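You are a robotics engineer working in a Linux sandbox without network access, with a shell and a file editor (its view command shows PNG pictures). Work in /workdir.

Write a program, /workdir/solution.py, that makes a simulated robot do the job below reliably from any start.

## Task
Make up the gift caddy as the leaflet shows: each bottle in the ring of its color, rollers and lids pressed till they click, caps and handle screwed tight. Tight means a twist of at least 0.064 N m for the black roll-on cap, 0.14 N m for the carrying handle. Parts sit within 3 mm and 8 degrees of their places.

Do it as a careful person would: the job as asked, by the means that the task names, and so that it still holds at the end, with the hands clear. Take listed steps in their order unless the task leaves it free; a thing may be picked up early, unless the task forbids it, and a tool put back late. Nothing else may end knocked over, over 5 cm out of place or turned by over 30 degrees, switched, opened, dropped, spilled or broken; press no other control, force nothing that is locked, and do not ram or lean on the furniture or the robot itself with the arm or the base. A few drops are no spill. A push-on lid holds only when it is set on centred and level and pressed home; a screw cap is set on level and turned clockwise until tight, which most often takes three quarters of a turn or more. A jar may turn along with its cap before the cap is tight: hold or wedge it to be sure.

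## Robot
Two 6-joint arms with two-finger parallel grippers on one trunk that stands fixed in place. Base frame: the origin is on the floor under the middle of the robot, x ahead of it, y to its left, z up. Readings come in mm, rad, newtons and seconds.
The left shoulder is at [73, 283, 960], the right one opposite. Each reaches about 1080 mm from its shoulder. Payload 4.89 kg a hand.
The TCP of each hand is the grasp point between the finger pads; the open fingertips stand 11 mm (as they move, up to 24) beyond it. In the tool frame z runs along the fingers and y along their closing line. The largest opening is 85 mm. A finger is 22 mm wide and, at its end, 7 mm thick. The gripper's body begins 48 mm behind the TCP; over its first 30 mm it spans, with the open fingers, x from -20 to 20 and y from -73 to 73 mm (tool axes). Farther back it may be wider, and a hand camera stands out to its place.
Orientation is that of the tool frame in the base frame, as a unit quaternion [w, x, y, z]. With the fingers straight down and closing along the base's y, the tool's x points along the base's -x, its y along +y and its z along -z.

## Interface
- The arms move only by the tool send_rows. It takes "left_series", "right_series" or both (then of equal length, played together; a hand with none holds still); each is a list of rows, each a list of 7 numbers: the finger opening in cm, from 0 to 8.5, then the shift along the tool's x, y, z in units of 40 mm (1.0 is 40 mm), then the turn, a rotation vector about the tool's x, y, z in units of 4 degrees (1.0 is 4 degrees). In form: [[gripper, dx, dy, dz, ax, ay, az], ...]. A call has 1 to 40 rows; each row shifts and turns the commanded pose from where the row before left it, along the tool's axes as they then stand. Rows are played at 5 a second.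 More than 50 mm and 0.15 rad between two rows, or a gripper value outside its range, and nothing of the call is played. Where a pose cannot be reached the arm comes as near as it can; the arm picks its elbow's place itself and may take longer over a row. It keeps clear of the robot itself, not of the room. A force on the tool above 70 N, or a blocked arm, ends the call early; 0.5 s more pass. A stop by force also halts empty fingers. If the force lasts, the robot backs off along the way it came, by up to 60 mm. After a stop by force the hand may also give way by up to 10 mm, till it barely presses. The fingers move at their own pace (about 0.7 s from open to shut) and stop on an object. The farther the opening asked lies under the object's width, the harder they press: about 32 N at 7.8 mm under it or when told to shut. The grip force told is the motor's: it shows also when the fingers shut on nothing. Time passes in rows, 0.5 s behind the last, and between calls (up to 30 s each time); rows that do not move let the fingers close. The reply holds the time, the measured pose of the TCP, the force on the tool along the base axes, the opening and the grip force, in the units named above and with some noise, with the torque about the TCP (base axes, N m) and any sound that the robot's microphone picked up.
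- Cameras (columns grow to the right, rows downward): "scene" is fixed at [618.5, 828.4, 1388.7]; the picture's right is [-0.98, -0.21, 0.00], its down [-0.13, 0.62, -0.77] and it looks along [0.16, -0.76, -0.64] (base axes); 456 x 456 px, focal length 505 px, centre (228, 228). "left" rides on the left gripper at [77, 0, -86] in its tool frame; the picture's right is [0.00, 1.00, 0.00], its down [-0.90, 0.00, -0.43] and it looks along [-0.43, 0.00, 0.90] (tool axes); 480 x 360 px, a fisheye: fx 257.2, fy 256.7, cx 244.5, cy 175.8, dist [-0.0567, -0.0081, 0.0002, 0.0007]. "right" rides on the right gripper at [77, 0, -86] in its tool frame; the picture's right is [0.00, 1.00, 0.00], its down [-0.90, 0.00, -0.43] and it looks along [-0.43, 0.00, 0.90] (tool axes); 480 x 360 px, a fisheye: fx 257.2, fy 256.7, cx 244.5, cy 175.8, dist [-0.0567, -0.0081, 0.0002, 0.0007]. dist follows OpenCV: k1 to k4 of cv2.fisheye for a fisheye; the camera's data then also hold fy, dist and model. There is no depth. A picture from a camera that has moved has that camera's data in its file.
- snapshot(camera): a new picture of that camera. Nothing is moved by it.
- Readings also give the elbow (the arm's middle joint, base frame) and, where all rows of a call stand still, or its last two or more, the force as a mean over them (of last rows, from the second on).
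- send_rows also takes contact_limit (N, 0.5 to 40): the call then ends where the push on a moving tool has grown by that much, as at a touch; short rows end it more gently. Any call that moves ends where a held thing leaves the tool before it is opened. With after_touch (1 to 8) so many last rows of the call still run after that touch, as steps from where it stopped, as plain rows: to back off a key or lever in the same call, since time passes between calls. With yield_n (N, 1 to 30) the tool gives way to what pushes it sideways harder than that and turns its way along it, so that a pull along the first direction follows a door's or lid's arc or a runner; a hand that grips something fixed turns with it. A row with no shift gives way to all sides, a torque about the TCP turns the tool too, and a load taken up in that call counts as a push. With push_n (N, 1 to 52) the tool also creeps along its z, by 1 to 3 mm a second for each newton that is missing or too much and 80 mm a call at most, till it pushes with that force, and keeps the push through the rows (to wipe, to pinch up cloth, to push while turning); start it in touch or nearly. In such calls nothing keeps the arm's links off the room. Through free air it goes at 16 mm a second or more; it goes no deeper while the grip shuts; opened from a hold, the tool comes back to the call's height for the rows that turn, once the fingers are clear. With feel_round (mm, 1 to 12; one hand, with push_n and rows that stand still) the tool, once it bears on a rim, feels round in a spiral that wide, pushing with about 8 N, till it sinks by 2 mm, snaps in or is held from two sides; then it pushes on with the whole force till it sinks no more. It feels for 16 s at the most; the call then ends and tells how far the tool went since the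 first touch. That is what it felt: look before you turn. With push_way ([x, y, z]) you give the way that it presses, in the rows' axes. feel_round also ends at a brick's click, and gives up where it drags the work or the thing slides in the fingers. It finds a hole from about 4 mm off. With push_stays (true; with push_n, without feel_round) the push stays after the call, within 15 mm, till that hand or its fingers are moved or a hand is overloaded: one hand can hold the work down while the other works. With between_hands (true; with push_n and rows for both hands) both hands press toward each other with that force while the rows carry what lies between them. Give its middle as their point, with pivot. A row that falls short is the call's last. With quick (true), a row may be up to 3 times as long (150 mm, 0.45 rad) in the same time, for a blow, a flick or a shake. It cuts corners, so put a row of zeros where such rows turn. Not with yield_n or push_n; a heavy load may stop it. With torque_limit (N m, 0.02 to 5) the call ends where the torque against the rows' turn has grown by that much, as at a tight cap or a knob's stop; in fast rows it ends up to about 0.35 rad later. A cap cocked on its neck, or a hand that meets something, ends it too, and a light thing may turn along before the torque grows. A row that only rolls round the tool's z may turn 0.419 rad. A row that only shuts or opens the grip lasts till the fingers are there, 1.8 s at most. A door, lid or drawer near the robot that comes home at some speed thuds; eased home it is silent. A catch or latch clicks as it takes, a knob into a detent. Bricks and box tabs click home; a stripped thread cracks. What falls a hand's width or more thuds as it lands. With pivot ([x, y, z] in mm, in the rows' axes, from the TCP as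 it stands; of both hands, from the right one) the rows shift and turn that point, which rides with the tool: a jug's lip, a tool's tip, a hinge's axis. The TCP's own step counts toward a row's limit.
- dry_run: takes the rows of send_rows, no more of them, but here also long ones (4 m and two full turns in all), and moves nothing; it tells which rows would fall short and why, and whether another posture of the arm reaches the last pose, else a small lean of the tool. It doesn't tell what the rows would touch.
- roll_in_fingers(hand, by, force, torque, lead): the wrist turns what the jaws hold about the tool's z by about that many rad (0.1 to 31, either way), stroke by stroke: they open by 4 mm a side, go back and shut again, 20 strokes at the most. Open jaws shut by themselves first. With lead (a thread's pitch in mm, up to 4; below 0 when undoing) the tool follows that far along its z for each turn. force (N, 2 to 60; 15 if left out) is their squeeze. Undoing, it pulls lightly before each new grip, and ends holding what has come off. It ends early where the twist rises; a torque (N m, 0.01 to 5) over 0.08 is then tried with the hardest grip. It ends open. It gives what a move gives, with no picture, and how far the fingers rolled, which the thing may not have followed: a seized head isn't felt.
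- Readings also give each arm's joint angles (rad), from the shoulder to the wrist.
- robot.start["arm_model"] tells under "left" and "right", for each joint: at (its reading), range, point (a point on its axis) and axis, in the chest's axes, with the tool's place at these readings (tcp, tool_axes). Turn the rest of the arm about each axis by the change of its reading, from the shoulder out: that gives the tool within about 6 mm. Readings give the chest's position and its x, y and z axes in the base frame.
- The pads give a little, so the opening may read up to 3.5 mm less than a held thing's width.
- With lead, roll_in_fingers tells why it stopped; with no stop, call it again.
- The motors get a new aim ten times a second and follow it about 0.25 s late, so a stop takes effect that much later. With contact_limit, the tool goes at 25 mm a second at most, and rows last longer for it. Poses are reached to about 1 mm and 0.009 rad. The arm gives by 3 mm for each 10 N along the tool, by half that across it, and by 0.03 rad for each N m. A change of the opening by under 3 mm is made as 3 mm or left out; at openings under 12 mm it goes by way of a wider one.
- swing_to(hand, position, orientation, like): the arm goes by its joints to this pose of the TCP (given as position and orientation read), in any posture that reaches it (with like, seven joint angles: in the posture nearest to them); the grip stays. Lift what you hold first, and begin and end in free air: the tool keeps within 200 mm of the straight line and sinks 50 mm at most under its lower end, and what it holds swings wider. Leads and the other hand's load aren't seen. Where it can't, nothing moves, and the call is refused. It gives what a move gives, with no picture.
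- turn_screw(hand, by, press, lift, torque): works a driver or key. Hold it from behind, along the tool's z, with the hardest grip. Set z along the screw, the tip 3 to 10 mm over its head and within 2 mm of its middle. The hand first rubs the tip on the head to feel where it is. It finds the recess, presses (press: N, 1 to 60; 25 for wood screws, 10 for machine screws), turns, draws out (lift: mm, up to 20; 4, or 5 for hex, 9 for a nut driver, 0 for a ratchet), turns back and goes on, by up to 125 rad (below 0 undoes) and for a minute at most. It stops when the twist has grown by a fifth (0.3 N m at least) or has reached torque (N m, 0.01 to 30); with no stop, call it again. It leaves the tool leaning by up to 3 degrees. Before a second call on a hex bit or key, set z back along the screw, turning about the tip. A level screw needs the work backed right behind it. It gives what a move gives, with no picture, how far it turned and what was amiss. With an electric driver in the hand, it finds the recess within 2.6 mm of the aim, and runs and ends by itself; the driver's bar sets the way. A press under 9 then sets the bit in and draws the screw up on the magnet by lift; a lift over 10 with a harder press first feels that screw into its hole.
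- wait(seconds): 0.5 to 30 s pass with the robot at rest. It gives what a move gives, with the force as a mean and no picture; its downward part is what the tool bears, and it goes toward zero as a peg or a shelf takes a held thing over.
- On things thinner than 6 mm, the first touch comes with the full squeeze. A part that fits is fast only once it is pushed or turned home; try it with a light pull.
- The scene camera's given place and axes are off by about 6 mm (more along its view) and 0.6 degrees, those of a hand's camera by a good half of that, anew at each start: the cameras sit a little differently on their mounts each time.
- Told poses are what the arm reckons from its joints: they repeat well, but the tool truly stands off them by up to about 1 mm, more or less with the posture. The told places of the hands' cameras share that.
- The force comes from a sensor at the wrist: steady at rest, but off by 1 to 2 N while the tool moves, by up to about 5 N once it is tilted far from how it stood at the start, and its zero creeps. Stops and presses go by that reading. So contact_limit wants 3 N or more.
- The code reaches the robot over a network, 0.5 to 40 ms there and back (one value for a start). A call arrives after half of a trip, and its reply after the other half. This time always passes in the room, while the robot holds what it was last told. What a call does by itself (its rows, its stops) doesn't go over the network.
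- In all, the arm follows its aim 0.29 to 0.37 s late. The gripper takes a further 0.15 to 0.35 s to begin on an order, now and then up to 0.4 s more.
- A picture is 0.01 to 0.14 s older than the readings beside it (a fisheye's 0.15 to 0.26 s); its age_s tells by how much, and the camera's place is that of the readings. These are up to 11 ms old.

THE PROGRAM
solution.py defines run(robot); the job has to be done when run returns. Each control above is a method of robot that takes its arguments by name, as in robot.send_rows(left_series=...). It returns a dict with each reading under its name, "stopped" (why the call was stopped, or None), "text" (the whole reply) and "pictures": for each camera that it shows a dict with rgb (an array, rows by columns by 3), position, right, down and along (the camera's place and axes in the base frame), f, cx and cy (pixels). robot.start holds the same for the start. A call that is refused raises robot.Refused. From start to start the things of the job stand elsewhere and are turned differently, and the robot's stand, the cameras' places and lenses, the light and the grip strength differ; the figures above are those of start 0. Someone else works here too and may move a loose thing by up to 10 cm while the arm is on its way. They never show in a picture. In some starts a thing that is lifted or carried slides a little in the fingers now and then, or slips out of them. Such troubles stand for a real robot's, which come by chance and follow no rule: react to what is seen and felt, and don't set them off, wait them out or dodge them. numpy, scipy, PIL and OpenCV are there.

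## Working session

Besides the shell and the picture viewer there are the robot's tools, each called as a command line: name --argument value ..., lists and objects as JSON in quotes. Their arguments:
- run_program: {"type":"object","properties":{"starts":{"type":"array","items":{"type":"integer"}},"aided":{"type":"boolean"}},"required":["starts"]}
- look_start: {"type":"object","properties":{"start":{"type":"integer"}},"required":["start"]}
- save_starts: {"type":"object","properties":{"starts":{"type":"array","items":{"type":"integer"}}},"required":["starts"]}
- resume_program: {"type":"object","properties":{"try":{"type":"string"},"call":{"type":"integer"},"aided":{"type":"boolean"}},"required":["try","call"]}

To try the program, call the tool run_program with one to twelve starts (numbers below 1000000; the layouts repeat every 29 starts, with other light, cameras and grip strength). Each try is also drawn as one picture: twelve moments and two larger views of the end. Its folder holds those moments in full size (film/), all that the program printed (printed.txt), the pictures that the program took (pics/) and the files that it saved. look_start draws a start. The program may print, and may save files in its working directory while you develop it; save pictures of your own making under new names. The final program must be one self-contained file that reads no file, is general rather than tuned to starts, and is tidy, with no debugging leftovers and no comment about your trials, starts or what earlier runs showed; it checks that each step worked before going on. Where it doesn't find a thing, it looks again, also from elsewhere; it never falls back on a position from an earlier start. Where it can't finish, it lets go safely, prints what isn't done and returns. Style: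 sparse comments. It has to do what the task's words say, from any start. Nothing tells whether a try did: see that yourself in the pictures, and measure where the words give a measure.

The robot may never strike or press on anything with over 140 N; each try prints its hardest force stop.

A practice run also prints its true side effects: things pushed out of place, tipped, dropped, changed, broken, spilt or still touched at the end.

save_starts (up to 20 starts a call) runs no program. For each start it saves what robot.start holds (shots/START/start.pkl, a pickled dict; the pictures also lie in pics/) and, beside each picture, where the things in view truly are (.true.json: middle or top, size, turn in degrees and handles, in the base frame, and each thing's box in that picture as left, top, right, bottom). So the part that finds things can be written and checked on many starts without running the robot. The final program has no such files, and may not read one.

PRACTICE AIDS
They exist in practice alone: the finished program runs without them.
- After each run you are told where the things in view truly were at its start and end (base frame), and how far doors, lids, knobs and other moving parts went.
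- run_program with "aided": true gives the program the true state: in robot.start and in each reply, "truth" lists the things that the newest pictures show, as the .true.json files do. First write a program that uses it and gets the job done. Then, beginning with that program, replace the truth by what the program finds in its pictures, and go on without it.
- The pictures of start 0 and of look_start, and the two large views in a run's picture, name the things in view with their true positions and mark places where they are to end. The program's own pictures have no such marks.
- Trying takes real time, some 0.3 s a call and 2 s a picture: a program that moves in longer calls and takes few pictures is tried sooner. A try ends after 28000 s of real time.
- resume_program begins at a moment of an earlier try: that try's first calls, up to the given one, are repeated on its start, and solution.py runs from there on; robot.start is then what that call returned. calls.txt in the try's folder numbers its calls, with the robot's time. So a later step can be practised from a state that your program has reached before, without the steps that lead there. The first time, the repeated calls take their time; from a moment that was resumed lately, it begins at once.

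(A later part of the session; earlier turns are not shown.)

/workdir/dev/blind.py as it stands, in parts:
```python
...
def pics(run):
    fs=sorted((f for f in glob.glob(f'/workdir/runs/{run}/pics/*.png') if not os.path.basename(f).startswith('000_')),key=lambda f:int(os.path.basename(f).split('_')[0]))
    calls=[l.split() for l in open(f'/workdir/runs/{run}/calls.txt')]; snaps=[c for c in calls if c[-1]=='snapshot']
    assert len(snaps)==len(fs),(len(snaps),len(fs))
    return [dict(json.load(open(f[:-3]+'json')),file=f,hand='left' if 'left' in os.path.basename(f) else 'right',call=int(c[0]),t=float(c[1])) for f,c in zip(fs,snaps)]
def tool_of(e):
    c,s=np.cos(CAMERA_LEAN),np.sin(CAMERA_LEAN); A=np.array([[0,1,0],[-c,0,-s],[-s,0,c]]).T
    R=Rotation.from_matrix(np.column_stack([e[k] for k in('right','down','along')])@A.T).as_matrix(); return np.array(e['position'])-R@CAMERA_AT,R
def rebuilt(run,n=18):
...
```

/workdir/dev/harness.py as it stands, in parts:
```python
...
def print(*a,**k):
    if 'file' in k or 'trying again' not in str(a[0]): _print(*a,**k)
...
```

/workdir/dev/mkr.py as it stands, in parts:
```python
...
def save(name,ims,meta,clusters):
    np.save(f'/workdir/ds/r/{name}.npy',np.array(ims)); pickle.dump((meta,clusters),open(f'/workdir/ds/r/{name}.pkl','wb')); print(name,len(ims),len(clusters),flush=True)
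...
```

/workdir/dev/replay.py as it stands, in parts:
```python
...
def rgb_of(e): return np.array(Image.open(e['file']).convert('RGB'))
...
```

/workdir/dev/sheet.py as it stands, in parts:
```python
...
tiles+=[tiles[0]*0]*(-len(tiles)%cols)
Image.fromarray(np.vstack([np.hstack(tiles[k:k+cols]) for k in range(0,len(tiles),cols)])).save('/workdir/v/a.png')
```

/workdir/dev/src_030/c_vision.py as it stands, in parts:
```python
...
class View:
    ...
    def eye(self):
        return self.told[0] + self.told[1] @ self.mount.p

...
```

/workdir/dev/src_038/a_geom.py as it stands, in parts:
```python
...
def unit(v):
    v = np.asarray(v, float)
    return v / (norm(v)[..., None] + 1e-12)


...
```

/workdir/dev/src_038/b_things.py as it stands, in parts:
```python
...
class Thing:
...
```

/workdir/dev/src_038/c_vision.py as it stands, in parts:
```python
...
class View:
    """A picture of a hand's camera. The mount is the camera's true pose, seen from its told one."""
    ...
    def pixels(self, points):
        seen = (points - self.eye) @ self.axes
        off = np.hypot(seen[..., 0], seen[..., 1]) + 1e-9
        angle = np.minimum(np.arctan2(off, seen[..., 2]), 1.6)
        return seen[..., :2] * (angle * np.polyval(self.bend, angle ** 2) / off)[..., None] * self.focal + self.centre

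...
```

```bash
cd /workdir; for r in runs/038_*; do echo "== $r"; cat $r/printed.txt; done
```

```text
== runs/038_start161
the bottle slipped out of the fingers; trying again
The caddy is made up.
== runs/038_start162
the cap is not where it was; trying again
the handle is not where it was; trying again
The caddy is made up.
== runs/038_start163
The caddy is made up.
== runs/038_start164
the dipper is not where it was; trying again
the dipper is not where it was; trying again
the dipper is not where it was; trying again
the dipper is not where it was; trying again
the dipper is not where it was; trying again
The caddy is made up.
== runs/038_start165
The caddy is made up.
== runs/038_start166
the cap is not where it was; trying again
the handle does not find its seat; trying again
the handle does not find its seat; trying again
The caddy is made up.
== runs/038_start167
the cap is not where it was; trying again
The caddy is made up.
== runs/038_start168
the roller is not where it was; trying again
The caddy is made up.
== runs/038_start169
the bottle is not where it was; trying again
the bottle is not where it was; trying again
the roller is not where it was; trying again
the dipper is not where it was; trying again
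The caddy is made up.
== runs/038_start179
the dipper is not where it was; trying again
the dipper is not where it was; trying again
The caddy is made up.
== runs/038_start184
the roller does not find its seat; trying again
the roller does not find its seat; trying again
the roller is not where it was; trying again
The caddy is made up.
== runs/038_start189
the cap slipped out of the fingers; trying again
the pot slipped out of the fingers; trying again
the handle does not find its seat; trying again
The caddy is made up.
```

```bash
cd /workdir/dev; export OPENBLAS_NUM_THREADS=1; cat > ends.py <<'E'
import sys
from blind import *
def view(e):
    v=View.__new__(View); v.mount=Thing('mount',np.zeros(3),np.eye(3)); v.told=np.array(e['position']),np.column_stack([e[k] for k in('right','down','along')]); v.focal=np.array([e['f'],e['fy']]); v.centre=np.array([e['cx'],e['cy']]); v.bend=np.r_[e['dist'][::-1],1]; return v
rows=[]
for run in sys.argv[2:]:
    E=pics(run)[-4:]
    A=np.zeros((3,3)); b=np.zeros(3)
    for e in E:
        d=np.array(e['along']); P=np.eye(3)-np.outer(d,d); A+=P; b+=P@np.array(e['position'])
    c=np.linalg.solve(A+np.diag([0,0,50]),b+[0,0,50*790]); tiles=[]
    for e in E:
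        v=view(e); w=unit(c-v.eye); a=unit(np.cross(w,[0,0,1])); dn=np.cross(w,a); st=np.linspace(-135,135,360)[:,None]
        im=cv2.remap(rgb_of(e),v.pixels(c+st*a+st[40:-40,None]*dn).astype(np.float32),None,cv2.INTER_CUBIC)
        cv2.putText(im,run[-3:]+' '+e['hand'][0]+' %.0f'%e['t'],(3,14),0,.5,(255,0,0),1); tiles.append(im)
    rows.append(np.hstack(tiles))
Image.fromarray(np.vstack(rows)).save('/workdir/v/'+sys.argv[1])
E
python ends.py e1.png 038_start179 038_start184 038_start189 038_start161; python ends.py e2.png 038_start16{2,3,4,5};  python ends.py e3.png 038_start16{6,7,8,9}
```

```text
(no output)
```

View /workdir/v/e1.png

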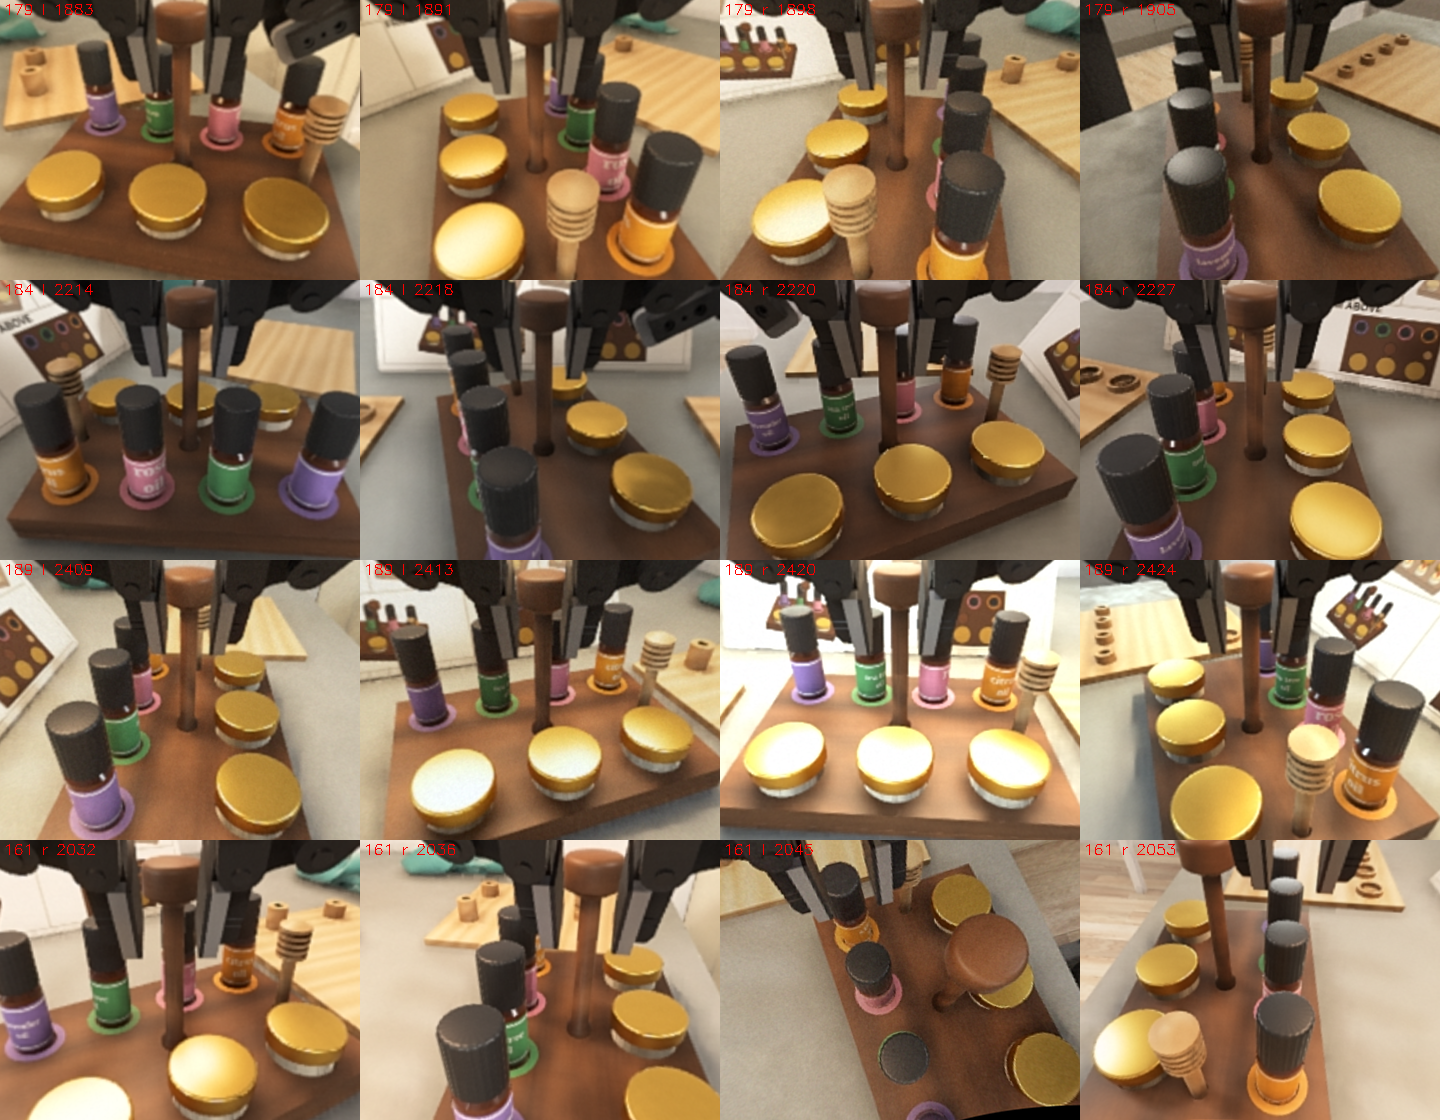

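View /workdir/v/e2.png

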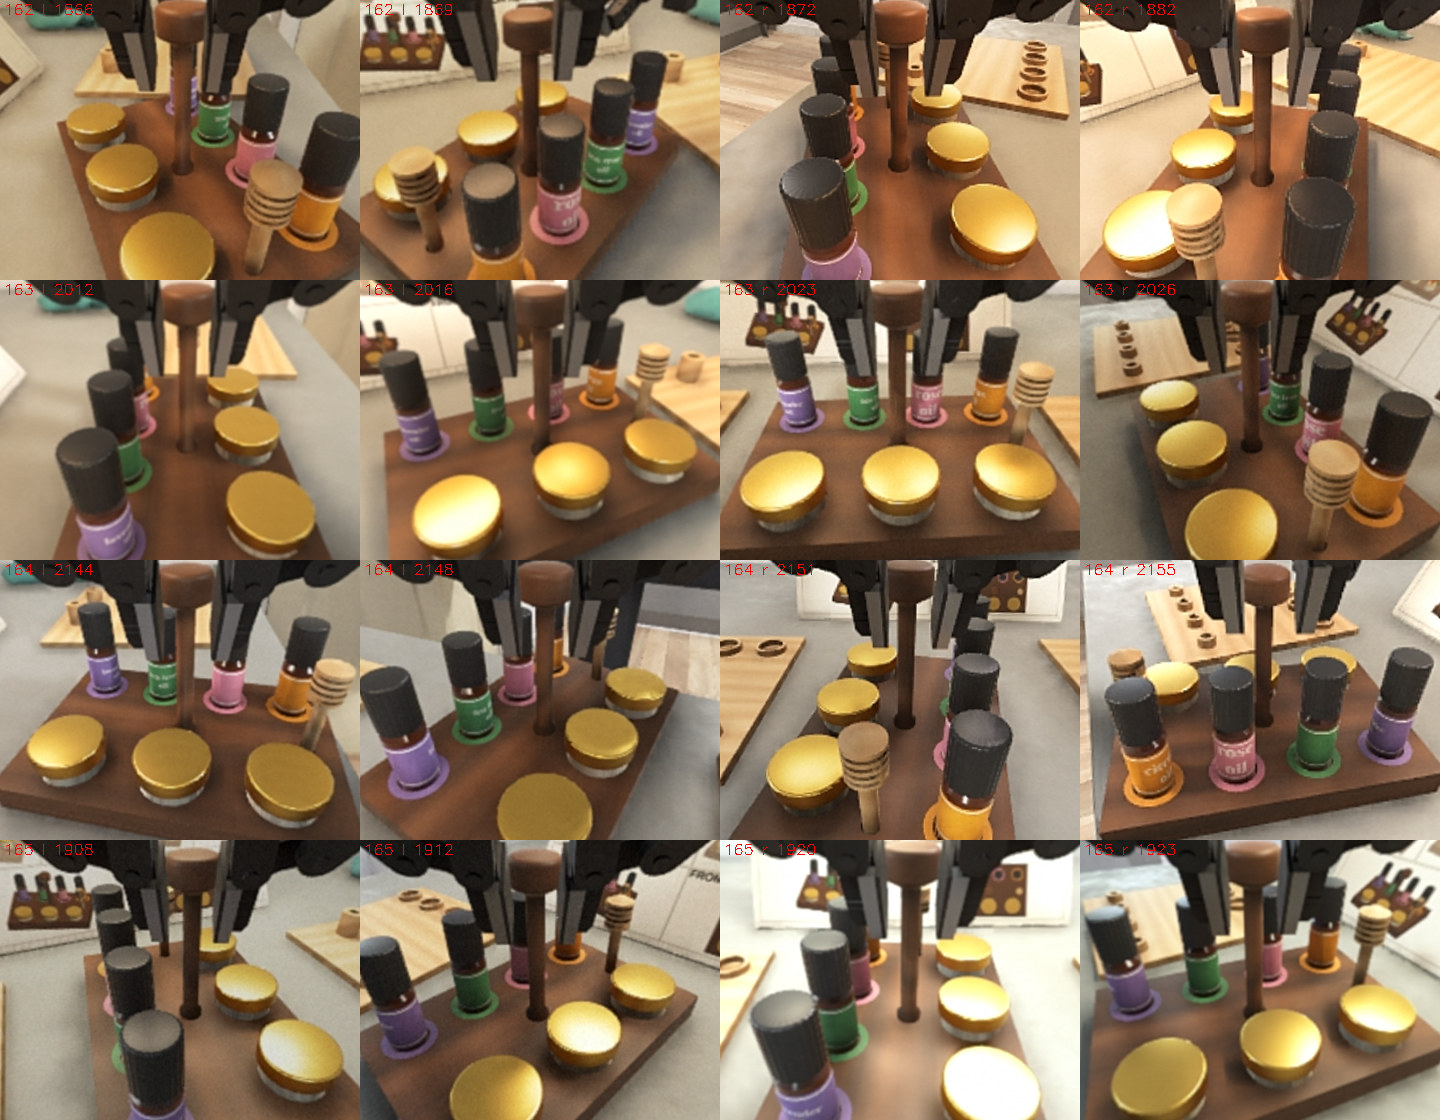

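View /workdir/v/e3.png

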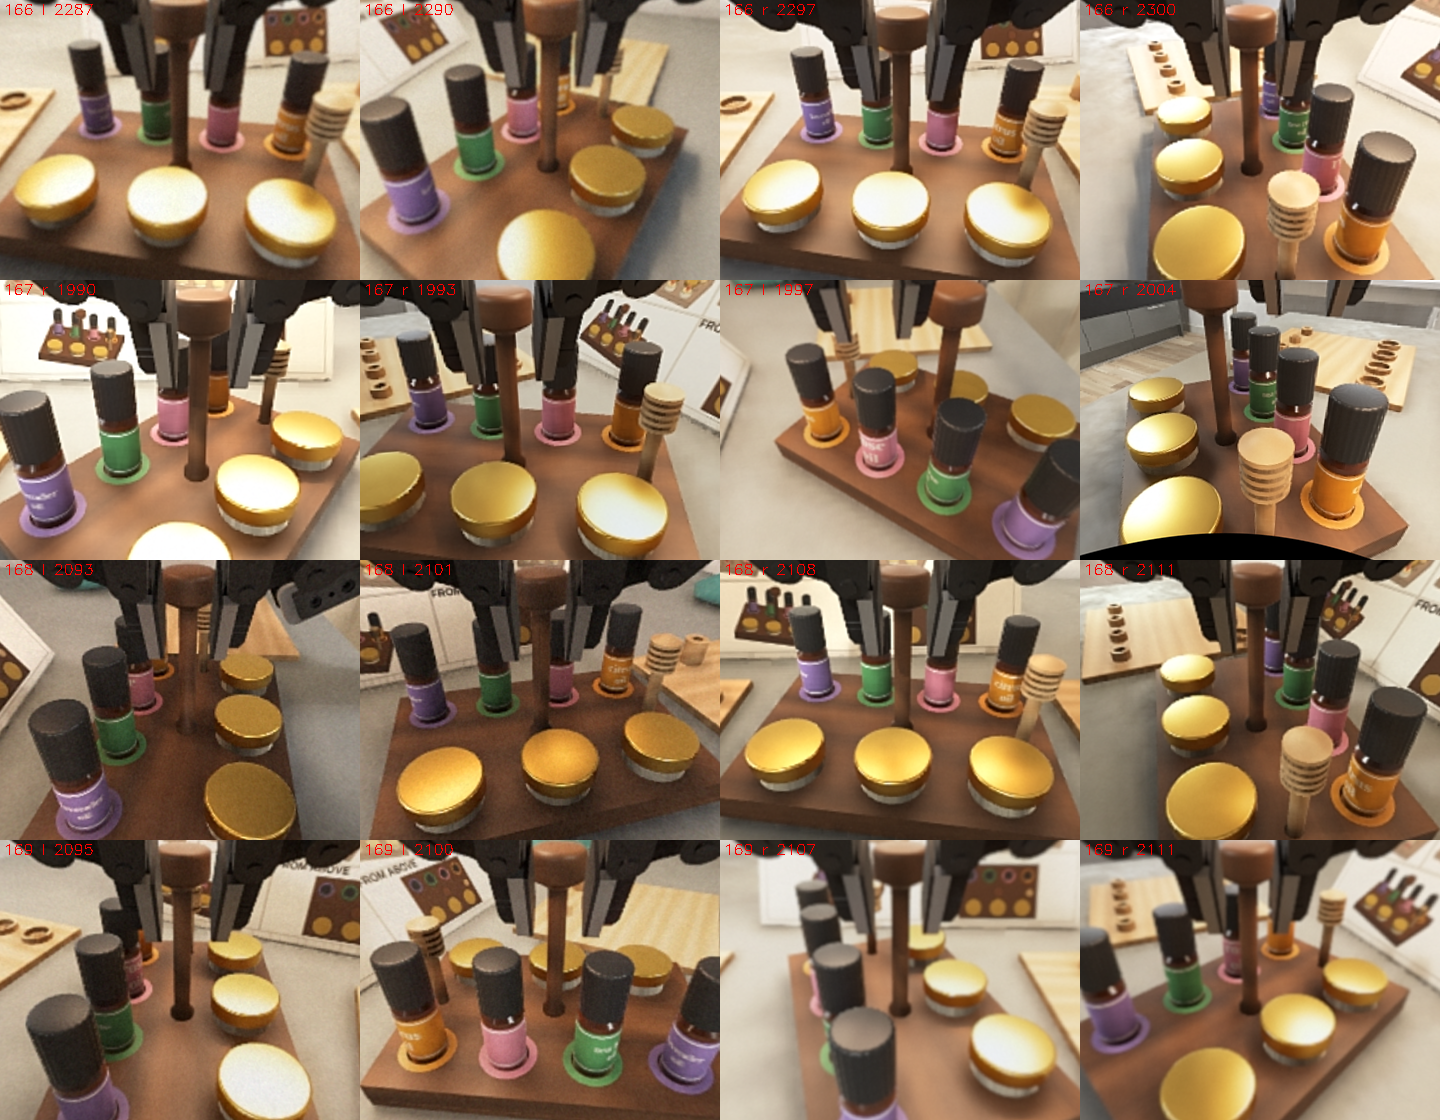

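```bash
cd /workdir/dev; export OPENBLAS_NUM_THREADS=1; python - <<'E'
from blind import *
E=pics('038_start184')[-4:]
Image.fromarray(np.vstack([np.hstack([rgb_of(e) for e in E[:2]]),np.hstack([rgb_of(e) for e in E[2:]])])).save('/workdir/v/a.png')
for e in E:
    p,R=tool_of(e); print(np.round(e['position']),p.round(),R[:,2].round(2))
E
grep -n "def circle" -A32 ../src/g_job.py
```

```text
[756. 209. 924.] [798. 108. 887.] [ 0.19 -0.46 -0.87]
[649.  48. 924.] [758.  48. 888.] [ 0.5   0.   -0.87]
[ 823. -127.  926.] [823. -18. 889.] [ 0.    0.5  -0.87]
[660. -18. 924.] [762.  24. 888.] [ 0.46  0.19 -0.87]
86:    def circle(self, hand, count, distances=(220, 260, 310), elevation=58):
87-        """Views of the caddy from several sides."""
88-        views = []
89-        for _ in range(count):
90-            with suppress(Trouble):
91-                views.append(self.look_at(hand, self.scene.caddy.at([0, 0, 35]), sights(elevation, *AROUND), distances, views))
92-        if not views:
93-            raise Trouble("the caddy cannot be looked at")
94-        return views
95-
96-    def survey(self, turned=0.0):
97-        """Finds everything on the table, and how the cameras truly sit."""
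98-        scene, pictures = self.scene, self.link.robot.start["pictures"]
99-        views = list(self.sweep(turned))
100-        scene.find_caddy(views)
101-        close = [view for hand in self.hands[::-1] for view in self.circle(hand, 3)]
102-        scene.find_caddy(close)
103-        priors = {scene.caddy: ON_TABLE, **{hand.mount: MOUNT for hand in self.hands}}
104-        pairs = [(scene.caddy, view) for view in close + facing(scene.caddy.p, views)]
105-        for hand in self.hands:
106-            view = View(pictures[hand.name], hand.mount)
107-            for pad in hand.first_pads:
108-                priors[pad] = FIXED
109-                pairs.append((pad, view))
110-        adjust(priors, pairs, (12, 9, 7, 5, 3, 2, 2))
111-        if agreement(scene.caddy, close) < 0.6:
112-            raise Trouble("the cameras do not agree on the caddy")
113-        scene.survey(views + close)
114-
115-    def search(self, found, *turns):
116-        """Sweeps the table from one side after another till something is found, and returns that."""
117-        views, looks = [], itertools.chain(*map(self.sweep, turns))
118-        while not found() and (more := list(itertools.islice(looks, 6))):
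```

View /workdir/v/a.png

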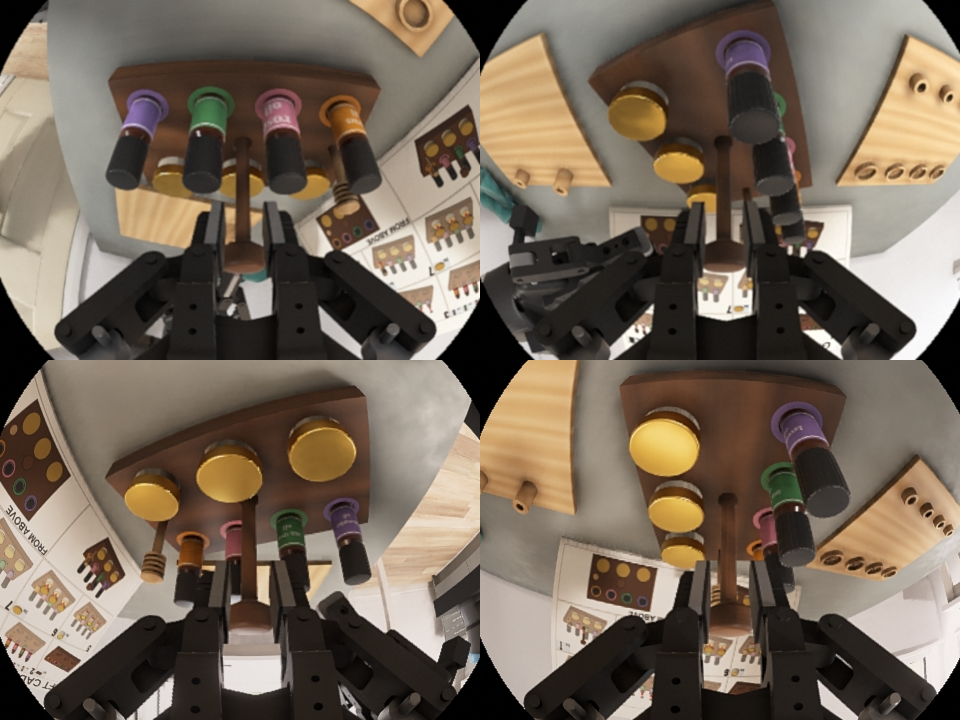

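```bash
cd /workdir; for r in runs/038_*; do cmp -s $r/solution.py solution.py && echo -n "same " || echo -n "DIFF "; done; echo; grep -nE '^(import|from) ' solution.py; echo ---; awk 'length<200' solution.py | grep -nE '\bopen\(|truth|pickle|np\.load|np\.save|imwrite|TODO|debug' | grep -vE '^[0-9]+:[^ ]{60,}$' | head; echo ---; python - <<'E'
import tokenize
for t in tokenize.generate_tokens(open('/workdir/solution.py').readline):
    if t.type==tokenize.COMMENT: print(t.start[0],t.string)
E
grep -n "print(" solution.py
```

```text
same same same same same same same same same same same same 
6:import base64
7:import io
8:import itertools
9:import lzma
10:from collections import Counter, namedtuple
11:from contextlib import suppress
12:from functools import lru_cache
14:import cv2
15:import numpy as np
16:from numpy.lib.stride_tricks import sliding_window_view
17:from scipy.linalg import block_diag
18:from scipy.spatial.distance import cdist
19:from scipy.spatial.transform import Rotation
---
---
81 # ---------------------------------------------------------------- the robot's body
182 # ---------------------------------------------------------------- the things
189 # The convex sections of each part, as (height, radius) pairs.
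208 # The stands on the two boards: place, radius and height.
217 # What the net marks in one channel: a union of convex pieces. A flat one shows from the side it faces.
291 # ---------------------------------------------------------------- seeing
499 # The axis is told by a point far out on it. Edges are many and err together, so these few weigh more.
682 # ---------------------------------------------------------------- planning
690 # Where the pads may close on a part: from height, to height, width.
697 # The force sensor does not feel the links, so they get more room than the hand.
718 # The fingertips may reach into the corner at its foot. Farther up it is given more and more room.
1009 # ---------------------------------------------------------------- the hands
1121 # The last row of each leg is a short one, so that the arm does not cut the corner.
1149 # ---------------------------------------------------------------- what is known of the table
1152 # Heights of a part's foot over the table: where it meets its seat, is surely in it, is let go, and ends.
1214 # Till the table has been seen, the hands stay high, near, and no farther right than they began.
1372 # ---------------------------------------------------------------- moving and looking
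1517 # ---------------------------------------------------------------- the job
1519 # The pitch, how far the hand bears down and aside, the twist (N m) taken as tight, and the least and most turn till then.
1524 # Where to feel for a seat, along the pads and across them. Across them a load's place is better known.
1545 # The close views taken since the last good pick. A new try looks from other sides.
2038 # The weights of the three nets.
1972:        print(f"{trouble}; trying again")
2027:        print("Not done: " + ", ".join(missing) if missing else "The caddy is made up.")
```

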